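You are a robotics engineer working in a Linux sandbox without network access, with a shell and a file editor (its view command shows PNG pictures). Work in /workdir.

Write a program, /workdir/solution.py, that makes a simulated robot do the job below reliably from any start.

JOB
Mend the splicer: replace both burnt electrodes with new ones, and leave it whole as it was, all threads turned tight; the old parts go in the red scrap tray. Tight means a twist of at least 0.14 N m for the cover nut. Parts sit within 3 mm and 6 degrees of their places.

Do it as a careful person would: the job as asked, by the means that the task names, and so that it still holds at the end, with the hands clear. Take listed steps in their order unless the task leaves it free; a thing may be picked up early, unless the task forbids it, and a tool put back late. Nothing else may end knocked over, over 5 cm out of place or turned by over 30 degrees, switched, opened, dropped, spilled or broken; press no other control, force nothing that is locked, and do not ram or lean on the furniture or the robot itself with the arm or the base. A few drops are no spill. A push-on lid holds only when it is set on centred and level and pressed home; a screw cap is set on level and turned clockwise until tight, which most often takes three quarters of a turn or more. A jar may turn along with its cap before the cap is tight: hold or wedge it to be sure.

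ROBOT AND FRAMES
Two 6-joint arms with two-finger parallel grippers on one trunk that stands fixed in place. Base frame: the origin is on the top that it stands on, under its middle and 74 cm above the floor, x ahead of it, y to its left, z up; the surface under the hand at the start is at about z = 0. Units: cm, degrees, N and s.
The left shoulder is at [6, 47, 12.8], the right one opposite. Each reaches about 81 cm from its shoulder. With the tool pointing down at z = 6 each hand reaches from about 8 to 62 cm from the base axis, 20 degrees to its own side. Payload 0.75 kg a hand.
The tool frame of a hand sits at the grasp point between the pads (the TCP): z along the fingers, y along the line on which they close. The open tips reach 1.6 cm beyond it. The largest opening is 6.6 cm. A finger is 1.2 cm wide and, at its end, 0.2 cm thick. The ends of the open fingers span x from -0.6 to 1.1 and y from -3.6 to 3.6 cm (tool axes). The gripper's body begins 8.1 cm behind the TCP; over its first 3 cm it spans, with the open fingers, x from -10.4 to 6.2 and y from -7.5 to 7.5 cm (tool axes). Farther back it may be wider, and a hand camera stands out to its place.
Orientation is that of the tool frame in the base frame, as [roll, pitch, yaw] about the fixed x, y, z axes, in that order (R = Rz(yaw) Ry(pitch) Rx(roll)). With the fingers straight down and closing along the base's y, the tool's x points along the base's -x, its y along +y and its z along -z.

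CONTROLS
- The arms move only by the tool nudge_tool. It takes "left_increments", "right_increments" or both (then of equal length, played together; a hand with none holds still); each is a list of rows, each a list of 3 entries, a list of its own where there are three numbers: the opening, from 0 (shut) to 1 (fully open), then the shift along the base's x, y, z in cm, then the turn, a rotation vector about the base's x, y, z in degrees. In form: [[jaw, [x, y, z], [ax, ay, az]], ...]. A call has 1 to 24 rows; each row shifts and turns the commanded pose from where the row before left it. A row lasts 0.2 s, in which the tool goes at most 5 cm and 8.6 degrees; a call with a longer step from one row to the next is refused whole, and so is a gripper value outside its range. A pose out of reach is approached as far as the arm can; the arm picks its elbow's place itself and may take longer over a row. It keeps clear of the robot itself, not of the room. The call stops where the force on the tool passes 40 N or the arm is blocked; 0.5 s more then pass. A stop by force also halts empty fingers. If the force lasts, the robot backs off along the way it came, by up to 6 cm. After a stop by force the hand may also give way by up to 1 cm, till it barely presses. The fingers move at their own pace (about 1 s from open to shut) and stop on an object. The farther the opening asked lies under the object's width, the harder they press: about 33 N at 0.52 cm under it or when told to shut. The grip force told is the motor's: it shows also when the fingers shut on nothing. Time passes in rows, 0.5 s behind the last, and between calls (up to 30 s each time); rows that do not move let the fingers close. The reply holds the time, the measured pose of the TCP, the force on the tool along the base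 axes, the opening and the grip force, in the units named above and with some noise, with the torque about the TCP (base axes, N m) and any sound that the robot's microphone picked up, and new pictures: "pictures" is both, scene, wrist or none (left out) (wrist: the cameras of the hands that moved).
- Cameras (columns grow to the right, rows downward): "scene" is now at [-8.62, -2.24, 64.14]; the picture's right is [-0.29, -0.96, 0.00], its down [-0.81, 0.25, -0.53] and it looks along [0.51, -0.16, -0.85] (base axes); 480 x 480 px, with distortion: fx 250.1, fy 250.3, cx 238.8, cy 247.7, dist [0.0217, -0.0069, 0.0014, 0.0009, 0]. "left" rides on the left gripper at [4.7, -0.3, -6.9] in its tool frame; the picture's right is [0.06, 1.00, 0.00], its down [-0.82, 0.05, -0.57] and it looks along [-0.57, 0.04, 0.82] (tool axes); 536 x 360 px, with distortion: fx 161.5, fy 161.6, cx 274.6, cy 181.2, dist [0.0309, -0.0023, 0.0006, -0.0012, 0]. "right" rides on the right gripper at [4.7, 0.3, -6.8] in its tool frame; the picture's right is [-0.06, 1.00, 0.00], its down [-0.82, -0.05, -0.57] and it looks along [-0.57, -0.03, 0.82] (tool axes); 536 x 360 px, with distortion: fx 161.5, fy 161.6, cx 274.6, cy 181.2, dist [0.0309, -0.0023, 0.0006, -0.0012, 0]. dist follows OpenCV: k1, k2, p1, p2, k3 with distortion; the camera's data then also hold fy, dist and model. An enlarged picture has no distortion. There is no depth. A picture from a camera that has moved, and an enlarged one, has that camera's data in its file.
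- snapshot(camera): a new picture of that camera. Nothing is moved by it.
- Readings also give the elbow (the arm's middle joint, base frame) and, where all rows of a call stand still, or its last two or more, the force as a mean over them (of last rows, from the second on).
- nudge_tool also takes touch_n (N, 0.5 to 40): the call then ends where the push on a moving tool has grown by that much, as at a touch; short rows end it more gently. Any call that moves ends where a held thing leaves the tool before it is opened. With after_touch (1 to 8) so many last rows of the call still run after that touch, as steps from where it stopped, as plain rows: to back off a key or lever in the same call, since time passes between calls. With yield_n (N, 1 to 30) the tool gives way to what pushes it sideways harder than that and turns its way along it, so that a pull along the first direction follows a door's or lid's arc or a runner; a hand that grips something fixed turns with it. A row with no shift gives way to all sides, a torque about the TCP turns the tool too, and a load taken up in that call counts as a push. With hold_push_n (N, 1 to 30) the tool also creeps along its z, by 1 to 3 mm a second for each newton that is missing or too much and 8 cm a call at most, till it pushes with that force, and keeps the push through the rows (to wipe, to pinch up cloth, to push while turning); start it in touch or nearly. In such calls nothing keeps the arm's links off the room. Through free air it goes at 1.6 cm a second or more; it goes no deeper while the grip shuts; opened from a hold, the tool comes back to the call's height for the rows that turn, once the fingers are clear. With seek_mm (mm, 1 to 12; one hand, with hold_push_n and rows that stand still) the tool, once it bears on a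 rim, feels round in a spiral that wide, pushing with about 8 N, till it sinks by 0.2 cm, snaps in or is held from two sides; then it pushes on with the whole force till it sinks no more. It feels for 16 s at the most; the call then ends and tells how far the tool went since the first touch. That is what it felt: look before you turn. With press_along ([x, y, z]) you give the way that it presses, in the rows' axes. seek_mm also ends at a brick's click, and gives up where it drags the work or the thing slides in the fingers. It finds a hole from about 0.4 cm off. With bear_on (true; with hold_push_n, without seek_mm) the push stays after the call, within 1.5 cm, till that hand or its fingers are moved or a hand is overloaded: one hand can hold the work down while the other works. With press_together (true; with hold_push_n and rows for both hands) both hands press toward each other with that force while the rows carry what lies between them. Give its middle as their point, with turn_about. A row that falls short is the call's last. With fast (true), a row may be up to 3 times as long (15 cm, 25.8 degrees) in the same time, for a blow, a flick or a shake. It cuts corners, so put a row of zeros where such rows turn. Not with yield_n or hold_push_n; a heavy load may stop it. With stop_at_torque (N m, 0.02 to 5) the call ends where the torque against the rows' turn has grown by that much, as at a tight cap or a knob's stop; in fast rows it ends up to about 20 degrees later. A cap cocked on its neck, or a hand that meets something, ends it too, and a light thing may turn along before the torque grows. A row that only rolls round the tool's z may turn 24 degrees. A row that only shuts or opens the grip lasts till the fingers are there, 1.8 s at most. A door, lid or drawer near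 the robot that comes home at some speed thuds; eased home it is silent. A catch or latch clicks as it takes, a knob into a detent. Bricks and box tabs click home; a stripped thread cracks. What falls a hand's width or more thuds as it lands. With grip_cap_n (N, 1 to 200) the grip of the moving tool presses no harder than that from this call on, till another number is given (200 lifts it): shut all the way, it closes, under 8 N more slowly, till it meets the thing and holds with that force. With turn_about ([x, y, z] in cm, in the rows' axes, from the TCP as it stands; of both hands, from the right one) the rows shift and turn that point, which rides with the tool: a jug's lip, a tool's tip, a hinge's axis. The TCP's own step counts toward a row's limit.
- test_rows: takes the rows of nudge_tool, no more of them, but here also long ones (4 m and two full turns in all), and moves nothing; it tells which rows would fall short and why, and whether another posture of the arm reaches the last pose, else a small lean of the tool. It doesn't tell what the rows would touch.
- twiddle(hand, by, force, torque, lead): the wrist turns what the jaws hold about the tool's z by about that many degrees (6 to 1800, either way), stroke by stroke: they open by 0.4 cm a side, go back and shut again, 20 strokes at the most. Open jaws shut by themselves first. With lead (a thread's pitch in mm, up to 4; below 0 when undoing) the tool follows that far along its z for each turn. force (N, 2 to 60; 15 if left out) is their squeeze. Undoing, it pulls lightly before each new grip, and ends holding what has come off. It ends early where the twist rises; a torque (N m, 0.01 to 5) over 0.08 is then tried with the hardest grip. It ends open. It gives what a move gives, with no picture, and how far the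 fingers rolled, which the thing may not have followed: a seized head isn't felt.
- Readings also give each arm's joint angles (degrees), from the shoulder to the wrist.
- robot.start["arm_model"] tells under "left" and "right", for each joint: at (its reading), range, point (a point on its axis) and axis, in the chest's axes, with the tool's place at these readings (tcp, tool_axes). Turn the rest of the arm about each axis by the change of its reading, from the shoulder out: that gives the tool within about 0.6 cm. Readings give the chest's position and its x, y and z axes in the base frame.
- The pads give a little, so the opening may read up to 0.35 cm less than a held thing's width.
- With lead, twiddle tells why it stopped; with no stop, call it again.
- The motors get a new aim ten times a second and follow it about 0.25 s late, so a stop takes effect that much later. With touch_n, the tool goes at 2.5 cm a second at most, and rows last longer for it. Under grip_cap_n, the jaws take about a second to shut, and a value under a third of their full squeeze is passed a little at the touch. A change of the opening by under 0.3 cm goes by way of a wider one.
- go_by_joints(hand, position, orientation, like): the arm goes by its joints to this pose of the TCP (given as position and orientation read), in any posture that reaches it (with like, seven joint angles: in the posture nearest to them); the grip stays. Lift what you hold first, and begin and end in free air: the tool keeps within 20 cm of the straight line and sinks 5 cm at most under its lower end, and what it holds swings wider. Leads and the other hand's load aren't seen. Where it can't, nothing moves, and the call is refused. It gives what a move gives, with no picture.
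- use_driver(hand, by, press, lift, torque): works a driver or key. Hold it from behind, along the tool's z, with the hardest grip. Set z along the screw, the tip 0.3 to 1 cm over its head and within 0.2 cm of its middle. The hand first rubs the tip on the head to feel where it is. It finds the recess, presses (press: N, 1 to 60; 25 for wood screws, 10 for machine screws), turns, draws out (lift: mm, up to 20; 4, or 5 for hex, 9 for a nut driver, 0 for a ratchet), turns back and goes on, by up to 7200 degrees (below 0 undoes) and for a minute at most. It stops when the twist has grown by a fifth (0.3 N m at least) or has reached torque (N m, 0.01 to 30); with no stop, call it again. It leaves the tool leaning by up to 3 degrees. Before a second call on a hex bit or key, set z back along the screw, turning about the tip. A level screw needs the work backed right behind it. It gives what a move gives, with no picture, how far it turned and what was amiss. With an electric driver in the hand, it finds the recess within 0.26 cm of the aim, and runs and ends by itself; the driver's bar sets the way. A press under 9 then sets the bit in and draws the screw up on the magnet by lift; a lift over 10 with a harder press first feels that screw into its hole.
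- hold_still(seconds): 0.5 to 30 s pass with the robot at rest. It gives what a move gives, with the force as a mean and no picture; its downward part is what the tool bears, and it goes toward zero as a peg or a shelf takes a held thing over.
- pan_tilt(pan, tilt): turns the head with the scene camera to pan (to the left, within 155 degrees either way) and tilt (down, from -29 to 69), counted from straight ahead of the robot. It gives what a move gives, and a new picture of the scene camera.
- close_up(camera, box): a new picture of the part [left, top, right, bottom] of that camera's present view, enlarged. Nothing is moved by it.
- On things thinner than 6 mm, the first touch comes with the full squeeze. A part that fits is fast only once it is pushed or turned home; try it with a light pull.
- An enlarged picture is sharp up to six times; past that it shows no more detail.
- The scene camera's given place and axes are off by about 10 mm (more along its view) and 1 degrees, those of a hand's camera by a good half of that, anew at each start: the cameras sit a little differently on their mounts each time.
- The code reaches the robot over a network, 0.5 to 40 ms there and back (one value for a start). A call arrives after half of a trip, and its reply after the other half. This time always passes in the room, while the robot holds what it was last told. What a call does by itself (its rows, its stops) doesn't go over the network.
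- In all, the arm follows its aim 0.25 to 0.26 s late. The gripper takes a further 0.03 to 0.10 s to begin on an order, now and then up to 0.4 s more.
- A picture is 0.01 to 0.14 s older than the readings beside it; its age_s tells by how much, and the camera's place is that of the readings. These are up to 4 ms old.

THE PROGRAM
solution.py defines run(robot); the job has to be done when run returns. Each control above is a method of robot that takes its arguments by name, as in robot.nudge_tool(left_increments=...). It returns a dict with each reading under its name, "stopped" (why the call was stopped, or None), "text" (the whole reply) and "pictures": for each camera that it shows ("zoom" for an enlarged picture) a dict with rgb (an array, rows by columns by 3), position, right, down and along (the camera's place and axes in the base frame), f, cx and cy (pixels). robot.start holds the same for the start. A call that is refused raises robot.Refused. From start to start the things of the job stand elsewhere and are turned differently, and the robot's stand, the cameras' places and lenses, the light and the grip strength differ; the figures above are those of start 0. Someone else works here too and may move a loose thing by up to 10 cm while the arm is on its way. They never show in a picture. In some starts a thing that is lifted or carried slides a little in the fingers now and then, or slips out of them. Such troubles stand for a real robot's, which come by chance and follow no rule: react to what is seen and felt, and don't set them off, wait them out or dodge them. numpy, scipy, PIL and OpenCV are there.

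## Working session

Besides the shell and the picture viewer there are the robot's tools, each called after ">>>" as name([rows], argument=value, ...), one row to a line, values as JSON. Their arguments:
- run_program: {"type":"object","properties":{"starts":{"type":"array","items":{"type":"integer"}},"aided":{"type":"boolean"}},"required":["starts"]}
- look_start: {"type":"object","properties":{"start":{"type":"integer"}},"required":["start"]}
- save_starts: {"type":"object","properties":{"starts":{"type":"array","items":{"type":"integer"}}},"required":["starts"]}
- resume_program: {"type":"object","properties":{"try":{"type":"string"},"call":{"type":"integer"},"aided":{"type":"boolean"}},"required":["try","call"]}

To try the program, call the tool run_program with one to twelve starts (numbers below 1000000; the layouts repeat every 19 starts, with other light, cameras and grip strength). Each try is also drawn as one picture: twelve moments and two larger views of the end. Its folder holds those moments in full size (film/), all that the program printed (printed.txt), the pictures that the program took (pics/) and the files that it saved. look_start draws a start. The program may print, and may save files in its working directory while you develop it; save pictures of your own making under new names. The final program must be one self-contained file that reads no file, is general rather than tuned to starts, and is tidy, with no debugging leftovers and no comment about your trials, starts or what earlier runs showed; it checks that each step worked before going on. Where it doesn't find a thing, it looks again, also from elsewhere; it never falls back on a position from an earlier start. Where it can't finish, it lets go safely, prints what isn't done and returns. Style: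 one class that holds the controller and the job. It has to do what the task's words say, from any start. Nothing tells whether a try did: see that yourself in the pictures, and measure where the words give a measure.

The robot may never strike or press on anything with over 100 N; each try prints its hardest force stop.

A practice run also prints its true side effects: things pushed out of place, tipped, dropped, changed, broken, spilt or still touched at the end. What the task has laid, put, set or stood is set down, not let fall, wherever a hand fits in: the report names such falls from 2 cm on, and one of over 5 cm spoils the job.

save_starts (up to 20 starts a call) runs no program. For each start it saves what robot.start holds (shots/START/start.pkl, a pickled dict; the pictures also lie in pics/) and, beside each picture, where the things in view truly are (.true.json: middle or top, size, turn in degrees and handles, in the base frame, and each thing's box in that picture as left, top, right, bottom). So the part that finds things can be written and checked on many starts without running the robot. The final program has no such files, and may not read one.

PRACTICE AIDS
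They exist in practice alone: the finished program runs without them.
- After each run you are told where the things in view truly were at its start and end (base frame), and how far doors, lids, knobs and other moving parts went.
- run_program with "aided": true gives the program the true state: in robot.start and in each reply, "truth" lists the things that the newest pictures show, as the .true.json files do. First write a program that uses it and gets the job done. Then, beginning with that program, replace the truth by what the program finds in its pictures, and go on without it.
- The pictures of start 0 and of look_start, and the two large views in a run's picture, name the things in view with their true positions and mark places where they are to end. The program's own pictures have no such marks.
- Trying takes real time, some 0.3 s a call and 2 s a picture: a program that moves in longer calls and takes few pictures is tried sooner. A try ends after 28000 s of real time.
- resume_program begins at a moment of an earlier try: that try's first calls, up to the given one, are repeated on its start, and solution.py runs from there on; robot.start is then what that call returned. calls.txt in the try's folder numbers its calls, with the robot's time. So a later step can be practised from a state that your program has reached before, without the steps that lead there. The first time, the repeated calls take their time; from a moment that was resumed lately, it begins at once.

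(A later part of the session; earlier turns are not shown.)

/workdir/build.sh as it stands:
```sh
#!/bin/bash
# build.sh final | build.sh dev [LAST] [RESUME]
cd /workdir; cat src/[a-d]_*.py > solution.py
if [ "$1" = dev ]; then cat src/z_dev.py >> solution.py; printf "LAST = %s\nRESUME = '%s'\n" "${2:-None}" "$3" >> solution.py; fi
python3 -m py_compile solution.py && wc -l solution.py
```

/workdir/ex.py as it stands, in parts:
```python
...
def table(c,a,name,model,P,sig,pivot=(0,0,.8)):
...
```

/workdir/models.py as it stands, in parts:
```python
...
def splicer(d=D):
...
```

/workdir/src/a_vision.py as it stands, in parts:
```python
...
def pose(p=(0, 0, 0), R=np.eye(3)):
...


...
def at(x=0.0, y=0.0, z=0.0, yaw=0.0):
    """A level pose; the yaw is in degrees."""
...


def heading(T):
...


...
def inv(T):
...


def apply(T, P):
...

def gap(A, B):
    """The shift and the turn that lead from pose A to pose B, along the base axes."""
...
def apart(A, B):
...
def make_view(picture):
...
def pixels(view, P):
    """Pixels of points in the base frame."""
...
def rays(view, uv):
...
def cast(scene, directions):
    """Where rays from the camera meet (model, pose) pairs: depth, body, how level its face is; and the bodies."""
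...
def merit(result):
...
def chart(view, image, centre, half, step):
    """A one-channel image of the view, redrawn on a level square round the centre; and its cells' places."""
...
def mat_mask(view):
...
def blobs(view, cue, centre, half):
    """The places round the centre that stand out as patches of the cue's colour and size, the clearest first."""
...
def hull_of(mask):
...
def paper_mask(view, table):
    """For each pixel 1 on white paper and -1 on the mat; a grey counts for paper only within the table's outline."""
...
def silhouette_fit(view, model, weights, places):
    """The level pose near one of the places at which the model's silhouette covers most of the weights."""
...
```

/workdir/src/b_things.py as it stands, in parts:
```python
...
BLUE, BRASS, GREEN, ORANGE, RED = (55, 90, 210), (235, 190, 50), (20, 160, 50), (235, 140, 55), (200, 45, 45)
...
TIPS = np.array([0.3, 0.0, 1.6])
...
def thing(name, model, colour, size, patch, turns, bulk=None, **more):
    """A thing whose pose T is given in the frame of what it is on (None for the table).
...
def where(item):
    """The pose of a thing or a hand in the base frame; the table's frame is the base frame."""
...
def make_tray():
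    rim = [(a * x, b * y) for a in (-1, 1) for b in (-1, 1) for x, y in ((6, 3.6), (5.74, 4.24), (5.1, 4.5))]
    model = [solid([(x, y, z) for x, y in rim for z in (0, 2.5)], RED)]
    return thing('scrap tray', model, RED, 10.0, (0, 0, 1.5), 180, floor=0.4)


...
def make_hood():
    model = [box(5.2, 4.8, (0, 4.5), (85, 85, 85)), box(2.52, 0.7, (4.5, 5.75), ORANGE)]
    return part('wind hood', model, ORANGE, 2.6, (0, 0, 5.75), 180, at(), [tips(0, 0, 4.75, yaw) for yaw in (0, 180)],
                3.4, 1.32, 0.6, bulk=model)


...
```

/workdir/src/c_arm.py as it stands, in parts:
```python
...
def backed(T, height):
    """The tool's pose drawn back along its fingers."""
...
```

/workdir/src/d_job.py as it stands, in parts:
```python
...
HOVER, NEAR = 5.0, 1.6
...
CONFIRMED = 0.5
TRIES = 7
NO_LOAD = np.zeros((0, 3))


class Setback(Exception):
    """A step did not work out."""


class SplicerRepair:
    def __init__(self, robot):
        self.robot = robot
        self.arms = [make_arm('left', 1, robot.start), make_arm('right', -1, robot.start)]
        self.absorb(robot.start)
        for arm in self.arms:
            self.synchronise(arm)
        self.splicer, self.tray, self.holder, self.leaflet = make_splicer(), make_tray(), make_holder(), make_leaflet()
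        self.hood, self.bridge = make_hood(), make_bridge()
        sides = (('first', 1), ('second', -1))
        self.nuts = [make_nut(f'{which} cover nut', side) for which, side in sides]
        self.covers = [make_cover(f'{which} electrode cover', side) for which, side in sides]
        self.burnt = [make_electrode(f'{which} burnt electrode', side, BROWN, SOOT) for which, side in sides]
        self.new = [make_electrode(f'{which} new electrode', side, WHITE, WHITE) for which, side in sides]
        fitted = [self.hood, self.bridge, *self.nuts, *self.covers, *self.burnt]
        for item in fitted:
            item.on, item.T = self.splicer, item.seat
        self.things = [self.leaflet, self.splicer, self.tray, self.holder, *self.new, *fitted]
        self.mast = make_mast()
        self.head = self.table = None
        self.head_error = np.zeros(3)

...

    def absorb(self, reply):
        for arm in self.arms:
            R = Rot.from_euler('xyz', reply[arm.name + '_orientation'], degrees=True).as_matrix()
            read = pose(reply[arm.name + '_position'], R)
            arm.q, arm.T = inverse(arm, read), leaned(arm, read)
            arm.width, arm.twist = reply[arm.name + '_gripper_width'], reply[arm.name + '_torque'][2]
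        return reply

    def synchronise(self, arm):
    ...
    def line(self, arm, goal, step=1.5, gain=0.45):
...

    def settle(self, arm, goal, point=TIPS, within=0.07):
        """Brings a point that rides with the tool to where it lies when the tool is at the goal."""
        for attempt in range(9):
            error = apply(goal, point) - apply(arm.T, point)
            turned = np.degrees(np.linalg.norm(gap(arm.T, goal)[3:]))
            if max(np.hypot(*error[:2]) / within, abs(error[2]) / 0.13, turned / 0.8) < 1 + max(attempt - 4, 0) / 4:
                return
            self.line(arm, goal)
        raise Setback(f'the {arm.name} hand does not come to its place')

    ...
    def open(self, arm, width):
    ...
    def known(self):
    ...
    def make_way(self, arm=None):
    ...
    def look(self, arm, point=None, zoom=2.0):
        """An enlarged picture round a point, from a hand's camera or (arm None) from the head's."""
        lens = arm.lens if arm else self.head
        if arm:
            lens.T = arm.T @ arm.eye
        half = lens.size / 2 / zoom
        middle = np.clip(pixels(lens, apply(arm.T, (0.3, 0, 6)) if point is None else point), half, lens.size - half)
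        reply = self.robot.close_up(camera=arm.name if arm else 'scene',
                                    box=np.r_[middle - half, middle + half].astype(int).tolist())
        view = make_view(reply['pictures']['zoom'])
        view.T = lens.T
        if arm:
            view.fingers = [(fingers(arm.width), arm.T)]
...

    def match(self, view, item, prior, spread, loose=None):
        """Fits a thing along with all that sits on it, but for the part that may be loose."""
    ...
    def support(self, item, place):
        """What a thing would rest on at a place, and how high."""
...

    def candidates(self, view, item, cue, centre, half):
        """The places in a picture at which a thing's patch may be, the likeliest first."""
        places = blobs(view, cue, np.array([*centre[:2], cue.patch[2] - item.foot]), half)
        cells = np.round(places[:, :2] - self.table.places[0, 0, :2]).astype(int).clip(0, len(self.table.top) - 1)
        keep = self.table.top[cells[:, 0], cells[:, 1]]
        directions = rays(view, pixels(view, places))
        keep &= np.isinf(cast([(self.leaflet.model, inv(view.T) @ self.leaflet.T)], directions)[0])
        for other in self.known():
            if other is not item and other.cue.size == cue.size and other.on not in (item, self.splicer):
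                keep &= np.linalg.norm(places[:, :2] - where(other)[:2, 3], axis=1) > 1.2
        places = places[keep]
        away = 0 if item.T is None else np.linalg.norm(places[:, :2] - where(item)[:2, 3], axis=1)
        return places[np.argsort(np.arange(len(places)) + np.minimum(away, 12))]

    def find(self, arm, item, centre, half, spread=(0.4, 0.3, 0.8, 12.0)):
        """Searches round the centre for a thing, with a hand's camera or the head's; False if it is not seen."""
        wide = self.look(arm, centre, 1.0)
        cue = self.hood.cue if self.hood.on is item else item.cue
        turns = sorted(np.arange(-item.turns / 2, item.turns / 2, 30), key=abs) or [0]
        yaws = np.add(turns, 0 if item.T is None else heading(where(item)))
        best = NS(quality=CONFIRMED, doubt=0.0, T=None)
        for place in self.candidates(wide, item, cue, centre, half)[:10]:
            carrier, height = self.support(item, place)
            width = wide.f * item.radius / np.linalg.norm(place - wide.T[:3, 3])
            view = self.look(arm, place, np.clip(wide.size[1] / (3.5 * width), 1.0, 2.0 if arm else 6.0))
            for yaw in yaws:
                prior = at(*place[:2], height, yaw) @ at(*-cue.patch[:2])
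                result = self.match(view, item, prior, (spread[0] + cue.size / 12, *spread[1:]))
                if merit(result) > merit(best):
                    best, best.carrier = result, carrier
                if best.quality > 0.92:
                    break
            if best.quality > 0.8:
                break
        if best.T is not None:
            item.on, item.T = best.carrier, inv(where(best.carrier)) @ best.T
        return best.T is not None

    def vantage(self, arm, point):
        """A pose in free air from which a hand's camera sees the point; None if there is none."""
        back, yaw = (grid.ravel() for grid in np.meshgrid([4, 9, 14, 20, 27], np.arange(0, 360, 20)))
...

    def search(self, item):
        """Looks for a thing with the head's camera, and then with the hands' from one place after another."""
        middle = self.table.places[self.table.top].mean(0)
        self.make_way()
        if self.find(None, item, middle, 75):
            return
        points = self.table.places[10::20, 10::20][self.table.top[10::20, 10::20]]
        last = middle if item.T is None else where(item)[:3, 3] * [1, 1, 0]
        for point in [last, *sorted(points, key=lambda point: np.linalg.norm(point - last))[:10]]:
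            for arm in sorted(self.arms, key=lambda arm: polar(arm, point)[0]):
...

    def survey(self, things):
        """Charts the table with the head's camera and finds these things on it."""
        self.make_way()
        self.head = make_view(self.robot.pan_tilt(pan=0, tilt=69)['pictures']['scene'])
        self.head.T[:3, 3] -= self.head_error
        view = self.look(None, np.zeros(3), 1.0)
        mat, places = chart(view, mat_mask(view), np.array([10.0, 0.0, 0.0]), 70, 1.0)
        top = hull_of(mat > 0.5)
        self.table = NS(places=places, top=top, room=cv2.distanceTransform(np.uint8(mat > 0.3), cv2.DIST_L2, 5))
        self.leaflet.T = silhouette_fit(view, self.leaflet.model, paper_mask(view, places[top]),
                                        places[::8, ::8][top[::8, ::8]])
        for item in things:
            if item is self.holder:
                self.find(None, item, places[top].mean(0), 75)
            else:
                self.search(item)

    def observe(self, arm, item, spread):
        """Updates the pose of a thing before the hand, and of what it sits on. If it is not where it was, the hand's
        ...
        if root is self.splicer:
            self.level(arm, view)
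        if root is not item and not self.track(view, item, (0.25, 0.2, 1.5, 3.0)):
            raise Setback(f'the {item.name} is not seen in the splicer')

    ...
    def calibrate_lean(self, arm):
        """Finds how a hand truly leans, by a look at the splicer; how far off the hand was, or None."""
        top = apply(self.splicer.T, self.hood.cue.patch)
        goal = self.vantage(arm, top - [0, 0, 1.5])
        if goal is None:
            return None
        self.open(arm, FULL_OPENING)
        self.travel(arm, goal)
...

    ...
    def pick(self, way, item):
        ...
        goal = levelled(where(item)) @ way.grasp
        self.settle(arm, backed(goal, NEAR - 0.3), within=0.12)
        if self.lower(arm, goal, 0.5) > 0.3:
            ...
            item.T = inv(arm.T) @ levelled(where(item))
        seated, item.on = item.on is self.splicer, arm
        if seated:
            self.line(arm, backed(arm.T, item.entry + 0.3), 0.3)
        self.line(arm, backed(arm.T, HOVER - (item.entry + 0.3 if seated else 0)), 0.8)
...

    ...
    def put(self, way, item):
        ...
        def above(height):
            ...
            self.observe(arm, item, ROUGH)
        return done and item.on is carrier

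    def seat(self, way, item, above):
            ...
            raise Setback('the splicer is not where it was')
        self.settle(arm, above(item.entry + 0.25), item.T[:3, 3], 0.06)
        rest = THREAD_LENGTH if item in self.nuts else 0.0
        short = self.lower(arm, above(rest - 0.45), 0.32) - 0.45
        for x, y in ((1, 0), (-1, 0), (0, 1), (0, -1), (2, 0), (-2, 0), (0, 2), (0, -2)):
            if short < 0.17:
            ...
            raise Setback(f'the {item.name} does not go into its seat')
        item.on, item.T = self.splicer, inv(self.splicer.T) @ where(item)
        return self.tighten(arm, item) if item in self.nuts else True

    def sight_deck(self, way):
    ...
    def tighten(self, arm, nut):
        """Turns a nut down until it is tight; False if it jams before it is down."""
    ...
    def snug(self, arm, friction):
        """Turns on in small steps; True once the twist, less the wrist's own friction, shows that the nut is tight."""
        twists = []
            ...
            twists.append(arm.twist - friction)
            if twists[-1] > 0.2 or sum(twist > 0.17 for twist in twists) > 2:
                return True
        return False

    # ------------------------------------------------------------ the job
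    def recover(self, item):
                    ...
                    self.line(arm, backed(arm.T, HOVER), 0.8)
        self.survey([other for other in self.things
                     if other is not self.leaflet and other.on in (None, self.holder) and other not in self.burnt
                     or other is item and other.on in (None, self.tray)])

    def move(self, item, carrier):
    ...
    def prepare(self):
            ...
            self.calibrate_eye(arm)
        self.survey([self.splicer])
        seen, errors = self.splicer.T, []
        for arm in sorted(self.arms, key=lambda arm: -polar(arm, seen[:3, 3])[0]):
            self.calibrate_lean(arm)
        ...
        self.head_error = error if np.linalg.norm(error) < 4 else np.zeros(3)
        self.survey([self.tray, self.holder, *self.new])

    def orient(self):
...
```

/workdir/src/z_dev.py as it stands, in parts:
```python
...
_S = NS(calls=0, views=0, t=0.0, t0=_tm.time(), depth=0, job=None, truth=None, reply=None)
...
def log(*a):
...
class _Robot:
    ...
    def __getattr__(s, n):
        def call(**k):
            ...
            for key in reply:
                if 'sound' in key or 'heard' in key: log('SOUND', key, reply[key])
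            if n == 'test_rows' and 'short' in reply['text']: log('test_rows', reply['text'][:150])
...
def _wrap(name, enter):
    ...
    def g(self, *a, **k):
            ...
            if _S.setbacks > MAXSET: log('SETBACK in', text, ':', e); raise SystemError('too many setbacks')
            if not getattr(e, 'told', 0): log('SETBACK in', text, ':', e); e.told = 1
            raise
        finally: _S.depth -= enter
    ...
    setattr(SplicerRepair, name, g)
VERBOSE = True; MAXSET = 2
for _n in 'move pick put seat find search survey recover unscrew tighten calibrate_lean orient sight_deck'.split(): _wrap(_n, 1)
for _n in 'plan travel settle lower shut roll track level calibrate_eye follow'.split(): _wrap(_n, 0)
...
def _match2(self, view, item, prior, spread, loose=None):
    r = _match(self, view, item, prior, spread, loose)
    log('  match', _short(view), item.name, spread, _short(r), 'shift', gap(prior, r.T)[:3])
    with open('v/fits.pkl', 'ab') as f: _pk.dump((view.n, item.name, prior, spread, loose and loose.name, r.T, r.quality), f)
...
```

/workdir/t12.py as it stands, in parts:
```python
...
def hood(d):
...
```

```bash
cd /workdir; python3 - <<'EOF'
import re
p='src/d_job.py'; s=open(p).read()
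def rep(a,b,n=1):
    global s
    assert s.count(a)>=1,(a,s.count(a))
    assert n!=1 or s.count(a)==1,(a,s.count(a))
    s=s.replace(a,b)
rep('''NO_LOAD = np.zeros((0, 3))


class Setback(Exception):
    """A step did not work out."""
''','''NO_LOAD = np.zeros((0, 3))
Setback = RuntimeError  # raised where a step did not work out
''')
rep('''        self.robot = robot
        self.arms =''','''        self.robot = robot
        self.snapped = True
        self.arms =''')
rep('''    def absorb(self, reply):
        for arm in self.arms:
''','''    def listen(self, reply):
        """Notes whether the hood was last heard to snap in or to pop off."""
        heard = str(reply.get('heard'))
        if 'snap' in heard or 'pop' in heard:
            self.snapped = heard.rfind('snap') > heard.rfind('pop')
        return reply

    def absorb(self, reply):
        for arm in self.arms:
''')
rep('''reply[arm.name + '_torque'][2]
        return reply
''','''reply[arm.name + '_torque'][2]
        return self.listen(reply)
''')
rep('''    def settle(self, arm, goal, point=TIPS, within=0.07):
        """Brings a point that rides with the tool to where it lies when the tool is at the goal."""
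        for attempt in range(9):
            error = apply(goal, point) - apply(arm.T, point)
            turned = np.degrees(np.linalg.norm(gap(arm.T, goal)[3:]))
            if max(np.hypot(*error[:2]) / within, abs(error[2]) / 0.13, turned / 0.8) < 1 + max(attempt - 4, 0) / 4:
''','''    def settle(self, arm, goal, point=TIPS, within=0.07, height=0.13):
        """Brings a point that rides with the tool to where it lies when the tool is at the goal."""
        for attempt in range(12):
            error = apply(goal, point) - apply(arm.T, point)
            turned = np.degrees(np.linalg.norm(gap(arm.T, goal)[3:]))
            if max(np.hypot(*error[:2]) / within, abs(error[2]) / height, turned / 0.8) < 1 + max(attempt - 4, 0) / 4:
''')
rep("self.settle(arm, backed(goal, NEAR - 0.3), within=0.12)","self.settle(arm, backed(goal, NEAR - 0.3), within=0.12, height=0.3)")
rep("self.settle(arm, above(item.entry + 0.25), item.T[:3, 3], 0.06)","self.settle(arm, above(item.entry + 0.3), item.T[:3, 3], 0.06, 0.2)")
rep('''        reply = self.robot.close_up(camera=arm.name if arm else 'scene',
                                    box=np.r_[middle - half, middle + half].astype(int).tolist())
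''','''        reply = self.listen(self.robot.close_up(camera=arm.name if arm else 'scene',
                                                box=np.r_[middle - half, middle + half].astype(int).tolist()))
''')
a=s.index('    def candidates('); b=s.index('    def vantage(')
s=s[:a]+'''    def candidates(self, view, item, cue, centre, half):
        """The places in a picture at which a thing's patch may be, the likeliest first."""
        level = cue.patch[2] - item.foot
        places = blobs(view, cue, np.array([*centre[:2], level]), half)
        cells = np.round(places[:, :2] - self.table.places[0, 0, :2]).astype(int).clip(0, len(self.table.top) - 1)
        places = places[self.table.top[cells[:, 0], cells[:, 1]]]
        directions = rays(view, pixels(view, places))
        places = places[np.isinf(cast([(self.leaflet.model, inv(view.T) @ self.leaflet.T)], directions)[0])]
        if item.T is not None:
            last = np.array([*apply(where(item), cue.patch)[:2], level])
            order = np.argsort(np.arange(len(places)) + np.linalg.norm(places - last, axis=1).clip(0, 12))
            places = np.insert(places[order], min(len(places), 2), last, 0)
        places = places[:12]
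        if item in self.new and self.holder.T is not None:
            grid = [(x, y, self.holder.floor + level) for x in np.linspace(-3.6, 3.6, 7) for y in np.linspace(-3, 3, 6)]
            places = np.vstack([places, apply(self.holder.T, grid)])
        return places[np.linalg.norm(places[:, :2] - centre[:2], axis=1) < half]

    def taken(self, item, place):
        """Whether another thing of the same kind is known to be at this place."""
        return any(other is not item and other.cue.size == item.cue.size and other.on is not self.splicer
                   and np.linalg.norm(place[:2] - where(other)[:2, 3]) < 1.2 for other in self.known())

    def find(self, arm, item, centre, half, spread=(0.4, 0.3, 0.8, 12.0)):
        """Searches round the centre for a thing, with a hand's camera or the head's; False if it is not seen."""
        wide, view = self.look(arm, centre, 1.0), None
        cue = self.hood.cue if self.hood.on is item else item.cue
        turns = sorted(np.arange(-item.turns / 2, item.turns / 2, 30), key=abs) or [0]
        yaws = np.add(turns, 0 if item.T is None else heading(where(item)))
        best = NS(quality=0.76 if item.radius < 4 else 0.58, doubt=0.0, T=None)
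        for place in self.candidates(wide, item, cue, centre, half):
            if self.taken(item, place):
                continue
            if view is None or np.abs(pixels(view, place) / view.size - 0.5).max() > 0.18:
                width = wide.f * item.radius / np.linalg.norm(place - wide.T[:3, 3])
                view = self.look(arm, place, np.clip(wide.size[1] / (3.5 * width), 1.0, 2.0 if arm else 6.0))
            carrier, height = self.support(item, place)
            for yaw in yaws:
                prior = at(*place[:2], height, yaw) @ at(*-cue.patch[:2])
                result = self.match(view, item, prior, (spread[0] + cue.size / 12, *spread[1:]))
                if merit(result) > merit(best) and not self.taken(item, result.T[:3, 3]):
                    best, best.carrier = result, carrier
                if best.quality > 0.92:
                    break
            if best.quality > 0.84:
                break
        if best.T is not None:
            item.on, item.T = best.carrier, inv(where(best.carrier)) @ best.T
        return best.T is not None

'''+s[b:]
rep('''        middle = self.table.places[self.table.top].mean(0)
        self.make_way()
        if self.find(None, item, middle, 75):
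            return
        points = self.table.places[10::20, 10::20][self.table.top[10::20, 10::20]]
        last = middle if item.T is None else where(item)[:3, 3] * [1, 1, 0]
''','''        self.make_way()
        if self.find(None, item, self.table.middle, 75):
            return
        points = self.table.places[10::20, 10::20][self.table.top[10::20, 10::20]]
        last = self.table.middle if item.T is None else where(item)[:3, 3] * [1, 1, 0]
''')
a=s.index('    def survey('); b=s.index('    def observe(')
s=s[:a]+'''    def survey(self, things):
        """Charts the table with the head's camera, and notes where it shows these things."""
        self.make_way()
        self.head = make_view(self.listen(self.robot.pan_tilt(pan=0, tilt=69))['pictures']['scene'])
        self.head.T[:3, 3] -= self.head_error
        view = self.look(None, np.zeros(3), 1.0)
        mat, places = chart(view, mat_mask(view), np.array([10.0, 0.0, 0.0]), 70, 1.0)
        top = hull_of(mat > 0.5)
        self.table = NS(places=places, top=top, middle=places[top].mean(0),
                        room=cv2.distanceTransform(np.uint8(mat > 0.3), cv2.DIST_L2, 5))
        self.leaflet.T = silhouette_fit(view, self.leaflet.model, paper_mask(view, places[top]),
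                                        places[::8, ::8][top[::8, ::8]])
        for item in things:
            self.find(None, item, self.table.middle, 75)

'''+s[b:]
rep('''"""Finds how a hand truly leans, by a look at the splicer; how far off the hand was, or None."""''','''"""Finds how a hand truly leans, by a look at the splicer, if it can get near that."""''')
rep('''        if goal is None:
            return None
''','''        if goal is None:
            return
''')
rep('''            self.level(arm, view)
        return apart(arm.T, self.splicer.T)
''','''            self.level(arm, view)
''')
rep('''        self.survey([other for other in self.things
                     if other is not self.leaflet and other.on in (None, self.holder) and other not in self.burnt
                     or other is item and other.on in (None, self.tray)])
''','''        loose = [other for other in self.known() if other.on in (None, self.holder) and other is not self.leaflet]
        self.survey([other for other in loose if other is not item])
        if item.on in (None, self.holder, self.tray):
            self.search(item)
''')
rep('''        self.survey([self.splicer])
        seen, errors = self.splicer.T, []
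''','''        self.survey([])
        self.search(self.splicer)
        seen = self.splicer.T
''')
rep('''        self.survey([self.tray, self.holder, *self.new])
''','''        self.survey([self.holder])
        for item in (self.tray, *self.new):
            self.search(item)
''')
rep('''        item.on, item.T = self.splicer, inv(self.splicer.T) @ where(item)
        return self.tighten(arm, item) if item in self.nuts else True
''','''        if item is self.hood:
            self.press_home(arm)
        item.on, item.T = self.splicer, inv(self.splicer.T) @ where(item)
        return self.tighten(arm, item) if item in self.nuts else True

    def press_home(self, arm):
        """Presses the hood down, and feels about until it snaps in. The push stays on while the fingers let go."""
        rest = arm.T
        for x, y in WIGGLE:
            self.line(arm, pose(self.splicer.T[:3, :3] @ [0.2 * x, 0.2 * y, -0.9]) @ rest, 0.3, 0)
            if self.snapped:
                return
''')
rep("for x, y in ((1, 0), (-1, 0), (0, 1), (0, -1), (2, 0), (-2, 0), (0, 2), (0, -2)):","for x, y in WIGGLE[1:]:")
rep("TRIES = 7\n","TRIES = 7\nWIGGLE = ((0, 0), (1, 0), (-1, 0), (0, 1), (0, -1), (2, 0), (-2, 0), (0, 2), (0, -2))\n")
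rep('''        return done and item.on is carrier
''','''        return done and item.on is carrier and (self.snapped or item is not self.hood or carrier is None)
''')
rep('''        seated, item.on = item.on is self.splicer, arm
''','''        seated, item.on = item.on is self.splicer, arm
        self.snapped &= item is not self.hood
''')
rep('''        """Turns on in small steps; True once the twist, less the wrist's own friction, shows that the nut is tight."""''',
'''        """Turns on in small steps; True once the twist, less the wrist's own friction, shows that the nut is tight,
        or stays so high that the fingers must be sliding round it."""''')
rep('''            if twists[-1] > 0.2 or sum(twist > 0.17 for twist in twists) > 2:
                return True
        return False
''','''            if twists[-1] > 0.2 or sum(twist > 0.17 for twist in twists) > 2:
                return True
        return sum(twist > 0.12 for twist in twists) > 7
''')
open(p,'w').write(s)
p='src/b_things.py'; s=open(p).read()
rep("for z in (0, 2.5)], RED)]\n    return thing('scrap tray', model, RED, 10.0, (0, 0, 1.5), 180, floor=0.4)","for z in (0, 2.2)], RED)]\n    return thing('scrap tray', model, RED, 10.0, (0, 0, 1.5), 180, [box(6, 4.5, (0, 2.6))], floor=0.4)")
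rep("box(5.2, 4.8, (0, 4.5), (85, 85, 85))","box(5.2, 4.8, (0, 4.5), (85, 85, 85), 0.5)")
open(p,'w').write(s)
p='src/z_dev.py'; s=open(p).read()
rep("MAXSET = 2","MAXSET = 8")
rep("for _n in 'move pick put seat find","for _n in 'move pick put seat press_home find")
rep("            if not getattr(e, 'told', 0): log('SETBACK in', text, ':', e); e.told = 1\n","            if not getattr(e, 'told', 0): log('SETBACK in', text, ':', e); print('SB', _S.calls, str(e)[:70]); e.told = 1\n")
rep("if 'sound' in key or 'heard' in key: log","if 'heard' in key and reply[key]: log")
rep("VERBOSE = True","VERBOSE = False")
rep("    log('  match'","    if r.quality > .6 or spread[3] != 12: log('  match'")
open(p,'w').write(s)
EOF
./build.sh dev
```

```text
1490 solution.py
```

>>> run_program(starts=[39,40,41,42,43,44,45,46,47,48,49,50], aided=true)

```text
start 39: the program ran to its end; ended at 1410 s after 966 calls; force stops 0; side effects: none; picture: runs/038_start39/film.png
truly, at the start (base frame, cm): splicer body middle [19.3, -7.7, 6.3], turned -99.0 degrees; new electrode middle [8.0, -19.5, 0.6], turned -98.0 degrees; new electrode middle [2.2, -11.0, 0.6], turned 139.0 degrees; wind hood middle [19.4, -7.7, 12.9], turned -99.0 degrees; red scrap tray top [18.5, -27.0, 0.4], turned -76.0 degrees; red scrap tray middle [18.5, -27.0, 1.3], turned -76.0 degrees; electrode holder middle [6.0, -28.5, 0.5], turned -90.0 degrees; leaflet middle [43.8, -5.0, 13.3], turned -94.0 degrees
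truly, at the end (base frame, cm): splicer body middle [19.3, -7.7, 6.3], turned -99.0 degrees; wind hood middle [19.4, -7.7, 12.9], turned -99.0 degrees; burnt electrode middle [17.1, -24.3, 1.0], turned 105.0 degrees; burnt electrode middle [18.5, -28.7, 1.0], turned 59.0 degrees; red scrap tray top [18.6, -26.9, 0.4], turned -76.0 degrees; red scrap tray middle [18.6, -26.9, 1.3], turned -76.0 degrees
SB 911 the wind hood does not go into its seat

start 40: the program ran to its end; ended at 1528 s after 1141 calls; force stops 0; side effects: none; picture: runs/038_start40/film.png
truly, at the start (base frame, cm): splicer body middle [15.5, -3.4, 6.3], turned -88.0 degrees; new electrode middle [8.1, -21.6, 1.2], turned 24.0 degrees; new electrode middle [6.9, -35.0, 0.6], turned 37.0 degrees; wind hood middle [15.6, -3.4, 12.9], turned -88.0 degrees; red scrap tray top [19.5, -27.0, 0.4], turned -90.0 degrees; red scrap tray middle [19.5, -27.0, 1.3], turned -90.0 degrees; leaflet middle [44.7, -5.6, 13.3], turned -84.0 degrees; electrode holder middle [5.5, -23.2, 0.5], turned -57.0 degrees
truly, at the end (base frame, cm): splicer body middle [15.7, -3.6, 6.3], turned -90.0 degrees; wind hood middle [15.7, -3.6, 13.0], turned -90.0 degrees; burnt electrode middle [20.7, -24.3, 1.0], turned -91.0 degrees; burnt electrode middle [18.9, -28.7, 1.0], turned 45.0 degrees; red scrap tray top [19.5, -26.9, 0.4], turned -90.0 degrees; red scrap tray middle [19.5, -26.9, 1.3], turned -90.0 degrees
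SB 106 the mirror bridge did not come to rest at the right height
SB 137 the mirror bridge did not come to rest at the right height
SB 169 the mirror bridge did not come to rest at the right height
SB 932 the mirror bridge is not where it was
SB 1017 the right arm was stopped: stopped in row 16 (right hand): the held th
SB 1107 the wind hood slid out of the fingers
SB 1121 there is no way to take the wind hood to its place
SB 1131 there is no way to take the wind hood to its place
run()
         ~~~~~~~^^
  File "solution.py", line 1373, in run
    steps[0][1]()
    ~~~~~~~~~~~^^
  File "solution.py", line 1483, in g
    f()
    ~^^
  File "solution.py", line 1425, in g
    try: r = f(self, *a, **k)
             ~^^^^^^^^^^^^^^^
  File "solution.py", line 1314, in move
    way = self.plan(item, carrier)
  File "solution.py", line 1428, in g
    if _S.setbacks > MAXSET: log('SETBACK in', text, ':', e); raise SystemError('too many setbacks')
                                                              ^^^^^^^^^^^^^^^^^^^^^^^^^^^^^^^^^^^^^^
SystemError: too many setbacks

start 41: the program ran to its end; ended at 1537 s after 1077 calls; force stops 0; side effects: none; picture: runs/038_start41/film.png
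truly, at the start (base frame, cm): splicer body middle [15.3, -5.4, 6.3], turned 83.0 degrees; new electrode middle [27.2, 27.4, 0.6], turned 71.0 degrees; new electrode middle [6.9, 8.1, 1.2], turned 104.0 degrees; wind hood middle [15.2, -5.4, 12.9], turned 83.0 degrees; red scrap tray top [5.5, 22.0, 0.4], turned 90.0 degrees; electrode holder middle [10.8, 8.8, 0.5], turned 87.0 degrees; red scrap tray middle [5.5, 22.0, 1.3], turned 90.0 degrees
truly, at the end (base frame, cm): splicer body middle [15.4, -5.5, 6.3], turned 82.0 degrees; new electrode middle [13.4, -5.3, 10.6], turned -98.0 degrees; wind hood middle [15.3, -5.5, 12.9], turned 82.0 degrees; burnt electrode middle [4.5, 24.4, 1.0], turned 91.0 degrees; burnt electrode middle [6.5, 19.3, 1.0], turned -91.0 degrees; red scrap tray top [5.5, 21.9, 0.4], turned 90.0 degrees
SB 738 the second cover nut is not where it was

start 42: the program ran to its end; ended at 755 s after 461 calls; force stops 0; side effects: none; picture: runs/038_start42/film.png
truly, at the start (base frame, cm): splicer body middle [16.2, 5.2, 6.3], turned -75.0 degrees; new electrode middle [-2.0, -34.3, 0.6], turned 149.0 degrees; new electrode middle [-7.2, -25.6, 0.6], turned 25.0 degrees; wind hood middle [16.3, 5.3, 12.9], turned -75.0 degrees; red scrap tray top [15.5, -18.3, 0.4], turned 62.0 degrees; leaflet middle [40.3, 0.1, 13.3], turned -94.0 degrees; red scrap tray middle [15.5, -18.3, 1.3], turned 62.0 degrees; electrode holder middle [1.0, -23.5, 0.5], turned -90.0 degrees
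truly, at the end (base frame, cm): splicer body middle [16.2, 5.2, 6.3], turned -75.0 degrees; new electrode middle [-2.0, -34.3, 0.6], turned 149.0 degrees; electrode cover middle [13.7, 4.6, 10.9], turned -75.0 degrees; new electrode middle [-7.2, -25.6, 0.6], turned 25.0 degrees; electrode cover middle [18.9, 6.0, 10.9], turned -75.0 degrees; mirror bridge middle [16.4, 5.4, 13.3], turned -75.0 degrees; cover nut middle [14.2, 2.8, 12.6], turned -75.0 degrees; cover nut middle [19.4, 4.2, 12.6], turned -75.0 degrees; wind hood middle [17.9, 25.9, 2.9], turned -88.0 degrees; red scrap tray top [15.5, -18.3, 0.4], turned 62.0 degrees
SB 98 the mirror bridge slid out of the fingers
SB 161 the mirror bridge is nowhere to be seen
SB 220 the mirror bridge is nowhere to be seen
SB 280 the mirror bridge is nowhere to be seen
SB 340 the mirror bridge is nowhere to be seen
SB 400 the mirror bridge is nowhere to be seen
SB 460 the mirror bridge is nowhere to be seen
Stopped: the mirror bridge is nowhere to be seen. Not done: take off the mirror bridge, take off the first cover nut, take off the second cover nut, take off the first electrode cover, take off the second electrode cover, scrap the first burnt electrode, scrap the second burnt electrode, fit the first new electrode, fit the second new electrode, put back the first electrode cover, put back the second electrode cover, put back the first cover nut, put back the second cover nut, put back the mirror bridge, put back the wind hood.

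start 43: the program ran to its end; ended at 1774 s after 1296 calls; force stops 0; side effects: none; picture: runs/038_start43/film.png
truly, at the start (base frame, cm): splicer body middle [17.4, 3.2, 6.3], turned -34.0 degrees; new electrode middle [8.6, -35.0, 0.6], turned 145.0 degrees; new electrode middle [-1.8, -35.9, 0.6], turned 145.0 degrees; wind hood middle [17.5, 3.2, 12.9], turned -34.0 degrees; red scrap tray top [20.0, -19.0, 0.4], turned 3.0 degrees; leaflet middle [41.4, -14.1, 13.3], turned -90.0 degrees; red scrap tray middle [20.0, -19.0, 1.3], turned 3.0 degrees; electrode holder middle [6.0, -23.5, 0.5], turned -90.0 degrees
truly, at the end (base frame, cm): splicer body middle [17.5, 3.2, 6.3], turned -33.0 degrees; wind hood middle [17.6, 3.3, 12.9], turned -33.0 degrees; burnt electrode middle [17.3, -17.8, 1.0], turned 2.0 degrees; burnt electrode middle [23.4, -19.2, 1.0], turned -133.0 degrees; red scrap tray top [20.0, -19.0, 0.4], turned 3.0 degrees; leaflet middle [41.4, -14.1, 13.3], turned -90.0 degrees
SB 418 the right arm was stopped: stopped in row 15 (right hand): the held th
SB 1191 the wind hood does not go into its seat
SB 1294 the wind hood does not stay in its place
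Stopped: the wind hood does not stay in its place. Not done: put back the wind hood.

start 44: the program ran to its end; ended at 1324 s after 926 calls; force stops 0; side effects: none; picture: runs/038_start44/film.png
truly, at the start (base frame, cm): splicer body middle [16.7, -5.4, 6.3], turned -101.0 degrees; new electrode middle [-2.5, -30.0, 0.6], turned -141.0 degrees; new electrode middle [11.6, -21.4, 0.6], turned -16.0 degrees; wind hood middle [16.8, -5.4, 12.9], turned -101.0 degrees; red scrap tray top [19.5, -27.0, 0.4], turned -90.0 degrees; red scrap tray middle [19.5, -27.0, 1.3], turned -90.0 degrees; electrode holder middle [6.0, -23.5, 0.5], turned -90.0 degrees; leaflet middle [43.7, -0.7, 13.3], turned -90.0 degrees
truly, at the end (base frame, cm): splicer body middle [16.8, -5.6, 6.3], turned -102.0 degrees; wind hood middle [16.9, -5.6, 12.9], turned -102.0 degrees; burnt electrode middle [20.3, -25.1, 1.0], turned -138.0 degrees; burnt electrode middle [18.8, -28.8, 1.0], turned 44.0 degrees; red scrap tray top [19.5, -27.0, 0.4], turned -90.0 degrees; red scrap tray middle [19.5, -27.0, 1.3], turned -90.0 degrees
SB 417 the first new electrode is not where it was

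start 45: the program ran to its end; ended at 1418 s after 973 calls; force stops 0; side effects: none; picture: runs/038_start45/film.png
truly, at the start (base frame, cm): splicer body middle [19.3, -8.9, 6.3], turned -107.0 degrees; new electrode middle [-0.5, -35.5, 0.6], turned 75.0 degrees; new electrode middle [1.4, -23.5, 0.6], turned 175.0 degrees; wind hood middle [19.4, -9.0, 12.9], turned -107.0 degrees; red scrap tray top [19.5, -32.0, 0.4], turned -90.0 degrees; red scrap tray middle [19.5, -32.0, 1.3], turned -90.0 degrees; leaflet middle [47.2, -11.9, 13.3], turned -94.0 degrees; electrode holder middle [6.0, -28.5, 0.5], turned -90.0 degrees
truly, at the end (base frame, cm): splicer body middle [19.2, -9.0, 6.3], turned -107.0 degrees; wind hood middle [19.3, -9.0, 12.9], turned -107.0 degrees; burnt electrode middle [20.7, -34.2, 1.0], turned -89.0 degrees; burnt electrode middle [19.5, -28.1, 1.0], turned 0.0 degrees; red scrap tray top [19.6, -31.9, 0.4], turned -90.0 degrees; red scrap tray middle [19.6, -31.9, 1.3], turned -90.0 degrees; leaflet middle [47.2, -11.9, 13.3], turned -94.0 degrees
SB 438 the fingers met something on their way to the first new electrode

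start 46: the program ran to its end; ended at 1238 s after 918 calls; force stops 0; side effects: none; picture: runs/038_start46/film.png
truly, at the start (base frame, cm): splicer body middle [16.4, 4.7, 6.3], turned -81.0 degrees; new electrode middle [7.5, -10.9, 0.6], turned 175.0 degrees; new electrode middle [7.5, -31.8, 0.6], turned 51.0 degrees; wind hood middle [16.5, 4.7, 12.9], turned -81.0 degrees; red scrap tray top [19.5, -27.0, 0.4], turned -90.0 degrees; leaflet middle [41.8, -15.6, 13.3], turned -86.0 degrees; red scrap tray middle [19.5, -27.0, 1.3], turned -90.0 degrees; electrode holder middle [6.0, -23.5, 0.5], turned -90.0 degrees
truly, at the end (base frame, cm): splicer body middle [16.4, 4.7, 6.3], turned -80.0 degrees; new electrode middle [14.7, 4.4, 10.6], turned -80.0 degrees; electrode cover middle [13.9, 4.2, 10.9], turned -80.0 degrees; new electrode middle [18.4, 5.0, 10.6], turned 100.0 degrees; electrode cover middle [19.3, 5.1, 10.8], turned -80.0 degrees; mirror bridge middle [0.5, 21.2, 0.5], turned -92.0 degrees; cover nut middle [20.3, 1.5, 11.1], turned -26.0 degrees; cover nut middle [19.5, 3.4, 12.6], turned -176.0 degrees; wind hood middle [21.4, 26.1, 2.9], turned -92.0 degrees; burnt electrode middle [20.8, -24.2, 1.0], turned -92.0 degrees; burnt electrode middle [19.1, -28.5, 1.0], turned 46.0 degrees; red scrap tray top [19.5, -26.9, 0.4], turned -90.0 degrees; electrode holder middle [6.0, -23.5, 0.5], turned -90.0 degrees; leaflet middle [41.8, -15.6, 13.3], turned -86.0 degrees; red scrap tray middle [19.5, -26.9, 1.3], turned -90.0 degrees
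SB 91 the left hand did not get to where it was sent
SB 114 the mirror bridge did not come to rest at the right height
SB 793 the fingers did not get hold of the second cover nut
SB 813 the second cover nut is not seen in the splicer
SB 834 the second cover nut is not seen in the splicer
SB 855 the second cover nut is not seen in the splicer
SB 876 the second cover nut is not seen in the splicer
SB 897 the second cover nut is not seen in the splicer
", line 1483, in g
    f()
    ~^^
  File "solution.py", line 1425, in g
    try: r = f(self, *a, **k)
             ~^^^^^^^^^^^^^^^
  File "solution.py", line 1317, in move
    if (item.on is way.arm or self.pick(way, item)) and self.put(way, item) and way.carrier is carrier:
                              ~~~~~~~~~^^^^^^^^^^^
  File "solution.py", line 1428, in g
    if _S.setbacks > MAXSET: log('SETBACK in', text, ':', e); raise SystemError('too many setbacks')
                                                              ^^^^^^^^^^^^^^^^^^^^^^^^^^^^^^^^^^^^^^
SystemError: too many setbacks

start 47: the program ran to its end; ended at 1308 s after 1315 calls; force stops 0; side effects: none; picture: runs/038_start47/film.png
truly, at the start (base frame, cm): splicer body middle [17.5, -4.4, 6.3], turned -58.0 degrees; new electrode middle [4.2, -31.1, 0.6], turned -97.0 degrees; new electrode middle [-1.5, -22.6, 0.6], turned 115.0 degrees; wind hood middle [17.5, -4.3, 12.9], turned -58.0 degrees; red scrap tray top [19.0, -22.1, 0.4], turned 167.0 degrees; red scrap tray middle [19.0, -22.1, 1.3], turned 167.0 degrees; leaflet middle [46.7, -10.6, 13.3], turned -83.0 degrees; electrode holder middle [6.0, -23.5, 0.5], turned -90.0 degrees
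truly, at the end (base frame, cm): splicer body middle [17.5, -4.4, 6.3], turned -58.0 degrees; new electrode middle [4.2, -31.1, 0.6], turned -97.0 degrees; electrode cover middle [17.8, 16.6, 0.9], turned -90.0 degrees; new electrode middle [-1.5, -22.6, 0.6], turned 115.0 degrees; electrode cover middle [8.6, 13.5, 0.9], turned -91.0 degrees; mirror bridge middle [49.0, -42.9, 0.5], turned -178.0 degrees; cover nut middle [3.5, -13.1, 0.9], turned -173.0 degrees; cover nut middle [33.1, -25.2, 0.9], turned 104.0 degrees; wind hood middle [33.0, -46.1, 2.9], turned -177.0 degrees; burnt electrode middle [15.9, -5.3, 10.6], turned -58.0 degrees; burnt electrode middle [19.1, -3.3, 10.6], turned 122.0 degrees; red scrap tray top [19.0, -22.1, 0.4], turned 167.0 degrees; red scrap tray middle [19.0, -22.1, 1.3], turned 167.0 degrees
SB 378 the right arm was stopped: stopped in row 5 (right hand): the held thi
SB 535 the first burnt electrode is nowhere to be seen
SB 689 the first burnt electrode is nowhere to be seen
SB 848 the first burnt electrode is nowhere to be seen
SB 1005 the first burnt electrode is nowhere to be seen
SB 1160 the first burnt electrode is nowhere to be seen
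SB 1313 the first burnt electrode is nowhere to be seen
Stopped: the first burnt electrode is nowhere to be seen. Not done: scrap the first burnt electrode, scrap the second burnt electrode, fit the first new electrode, fit the second new electrode, put back the first electrode cover, put back the second electrode cover, put back the first cover nut, put back the second cover nut, put back the mirror bridge, put back the wind hood.

start 48: the program ran to its end; ended at 1354 s after 958 calls; force stops 0; side effects: none; picture: runs/038_start48/film.png
truly, at the start (base frame, cm): splicer body middle [23.4, 8.4, 6.3], turned 90.0 degrees; new electrode middle [32.4, 25.3, 0.6], turned -78.0 degrees; new electrode middle [6.1, 7.6, 0.6], turned 162.0 degrees; wind hood middle [23.3, 8.4, 12.9], turned 90.0 degrees; red scrap tray top [10.5, 27.0, 0.4], turned 90.0 degrees; electrode holder middle [24.0, 23.5, 0.5], turned 90.0 degrees; red scrap tray middle [10.5, 27.0, 1.3], turned 90.0 degrees
truly, at the end (base frame, cm): splicer body middle [23.6, 8.6, 6.3], turned 92.0 degrees; new electrode middle [25.4, 8.6, 10.6], turned 92.0 degrees; wind hood middle [23.5, 8.6, 12.9], turned 92.0 degrees; burnt electrode middle [9.6, 29.3, 1.0], turned 89.0 degrees; burnt electrode middle [9.8, 23.6, 1.0], turned 135.0 degrees; red scrap tray top [10.5, 26.9, 0.4], turned 90.0 degrees; electrode holder middle [24.0, 23.5, 0.5], turned 90.0 degrees; red scrap tray middle [10.5, 26.9, 1.3], turned 90.0 degrees

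start 49: the program ran to its end; ended at 687 s after 606 calls; force stops 0; side effects: none; picture: runs/038_start49/film.png
truly, at the start (base frame, cm): splicer body middle [14.2, -5.8, 6.3], turned -97.0 degrees; new electrode middle [5.7, -26.3, 0.6], turned 141.0 degrees; new electrode middle [-3.7, -9.8, 0.6], turned -63.0 degrees; wind hood middle [14.3, -5.8, 12.9], turned -97.0 degrees; red scrap tray top [14.5, -22.0, 0.4], turned -90.0 degrees; red scrap tray middle [14.5, -22.0, 1.3], turned -90.0 degrees
truly, at the end (base frame, cm): splicer body middle [14.3, -5.9, 6.3], turned -97.0 degrees; new electrode middle [5.7, -26.3, 0.6], turned 141.0 degrees; electrode cover middle [-4.8, -31.4, 0.9], turned -177.0 degrees; new electrode middle [-3.7, -9.8, 0.6], turned -63.0 degrees; electrode cover middle [51.3, -40.2, 0.9], turned 2.0 degrees; mirror bridge middle [34.0, -46.0, 0.5], turned -178.0 degrees; cover nut middle [42.0, -43.0, 0.9], turned -38.0 degrees; cover nut middle [45.0, -31.3, 0.9], turned -30.0 degrees; wind hood middle [33.3, -31.4, 2.9], turned -87.0 degrees; burnt electrode middle [12.5, -5.6, 10.6], turned -97.0 degrees; burnt electrode middle [14.4, -23.1, 1.0], turned -1.0 degrees; red scrap tray top [14.5, -22.0, 0.4], turned -90.0 degrees
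SB 392 there is no way to take the second burnt electrode to its place
SB 431 there is no way to take the second burnt electrode to its place
SB 466 there is no way to take the second burnt electrode to its place
SB 501 there is no way to take the second burnt electrode to its place
SB 536 there is no way to take the second burnt electrode to its place
SB 571 there is no way to take the second burnt electrode to its place
SB 606 there is no way to take the second burnt electrode to its place
Stopped: there is no way to take the second burnt electrode to its place. Not done: scrap the second burnt electrode, fit the first new electrode, fit the second new electrode, put back the first electrode cover, put back the second electrode cover, put back the first cover nut, put back the second cover nut, put back the mirror bridge, put back the wind hood.

start 50: the program ran to its end; ended at 318 s after 326 calls; force stops 0; side effects: none; picture: runs/038_start50/film.png
truly, at the start (base frame, cm): splicer body middle [41.1, -13.4, 6.3], turned 101.0 degrees; new electrode middle [40.5, 10.7, 0.6], turned -1.0 degrees; new electrode middle [48.2, 9.7, 0.6], turned 50.0 degrees; wind hood middle [41.0, -13.5, 12.9], turned 101.0 degrees; red scrap tray top [35.5, 22.0, 0.4], turned 90.0 degrees; leaflet middle [17.4, -14.3, 13.3], turned 86.0 degrees; red scrap tray middle [35.5, 22.0, 1.3], turned 90.0 degrees; electrode holder middle [49.0, 18.5, 0.5], turned 90.0 degrees
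truly, at the end (base frame, cm): splicer body middle [41.1, -13.4, 6.3], turned 101.0 degrees; new electrode middle [40.5, 10.7, 0.6], turned -1.0 degrees; electrode cover middle [43.6, -12.9, 10.9], turned 101.0 degrees; new electrode middle [48.2, 9.7, 0.6], turned 50.0 degrees; electrode cover middle [38.3, -14.0, 10.9], turned 101.0 degrees; mirror bridge middle [39.9, -52.1, 0.5], turned -179.0 degrees; cover nut middle [43.3, -11.1, 12.6], turned 101.0 degrees; cover nut middle [47.9, -49.0, 0.9], turned -163.0 degrees; wind hood middle [39.0, -37.1, 2.9], turned 180.0 degrees; burnt electrode middle [42.8, -13.1, 10.6], turned 101.0 degrees; red scrap tray top [35.5, 22.0, 0.4], turned 90.0 degrees; red scrap tray middle [35.5, 22.0, 1.3], turned 90.0 degrees; leaflet middle [17.4, -14.3, 13.3], turned 86.0 degrees
SB 202 there is no way to take the second cover nut to its place
SB 223 there is no way to take the second cover nut to its place
SB 241 there is no way to take the second cover nut to its place
SB 259 there is no way to take the second cover nut to its place
SB 288 there is no way to take the second cover nut to its place
SB 308 there is no way to take the second cover nut to its place
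SB 326 there is no way to take the second cover nut to its place
Stopped: there is no way to take the second cover nut to its place. Not done: take off the second cover nut, take off the first electrode cover, take off the second electrode cover, scrap the first burnt electrode, scrap the second burnt electrode, fit the first new electrode, fit the second new electrode, put back the first electrode cover, put back the second electrode cover, put back the first cover nut, put back the second cover nut, put back the mirror bridge, put back the wind hood.
```

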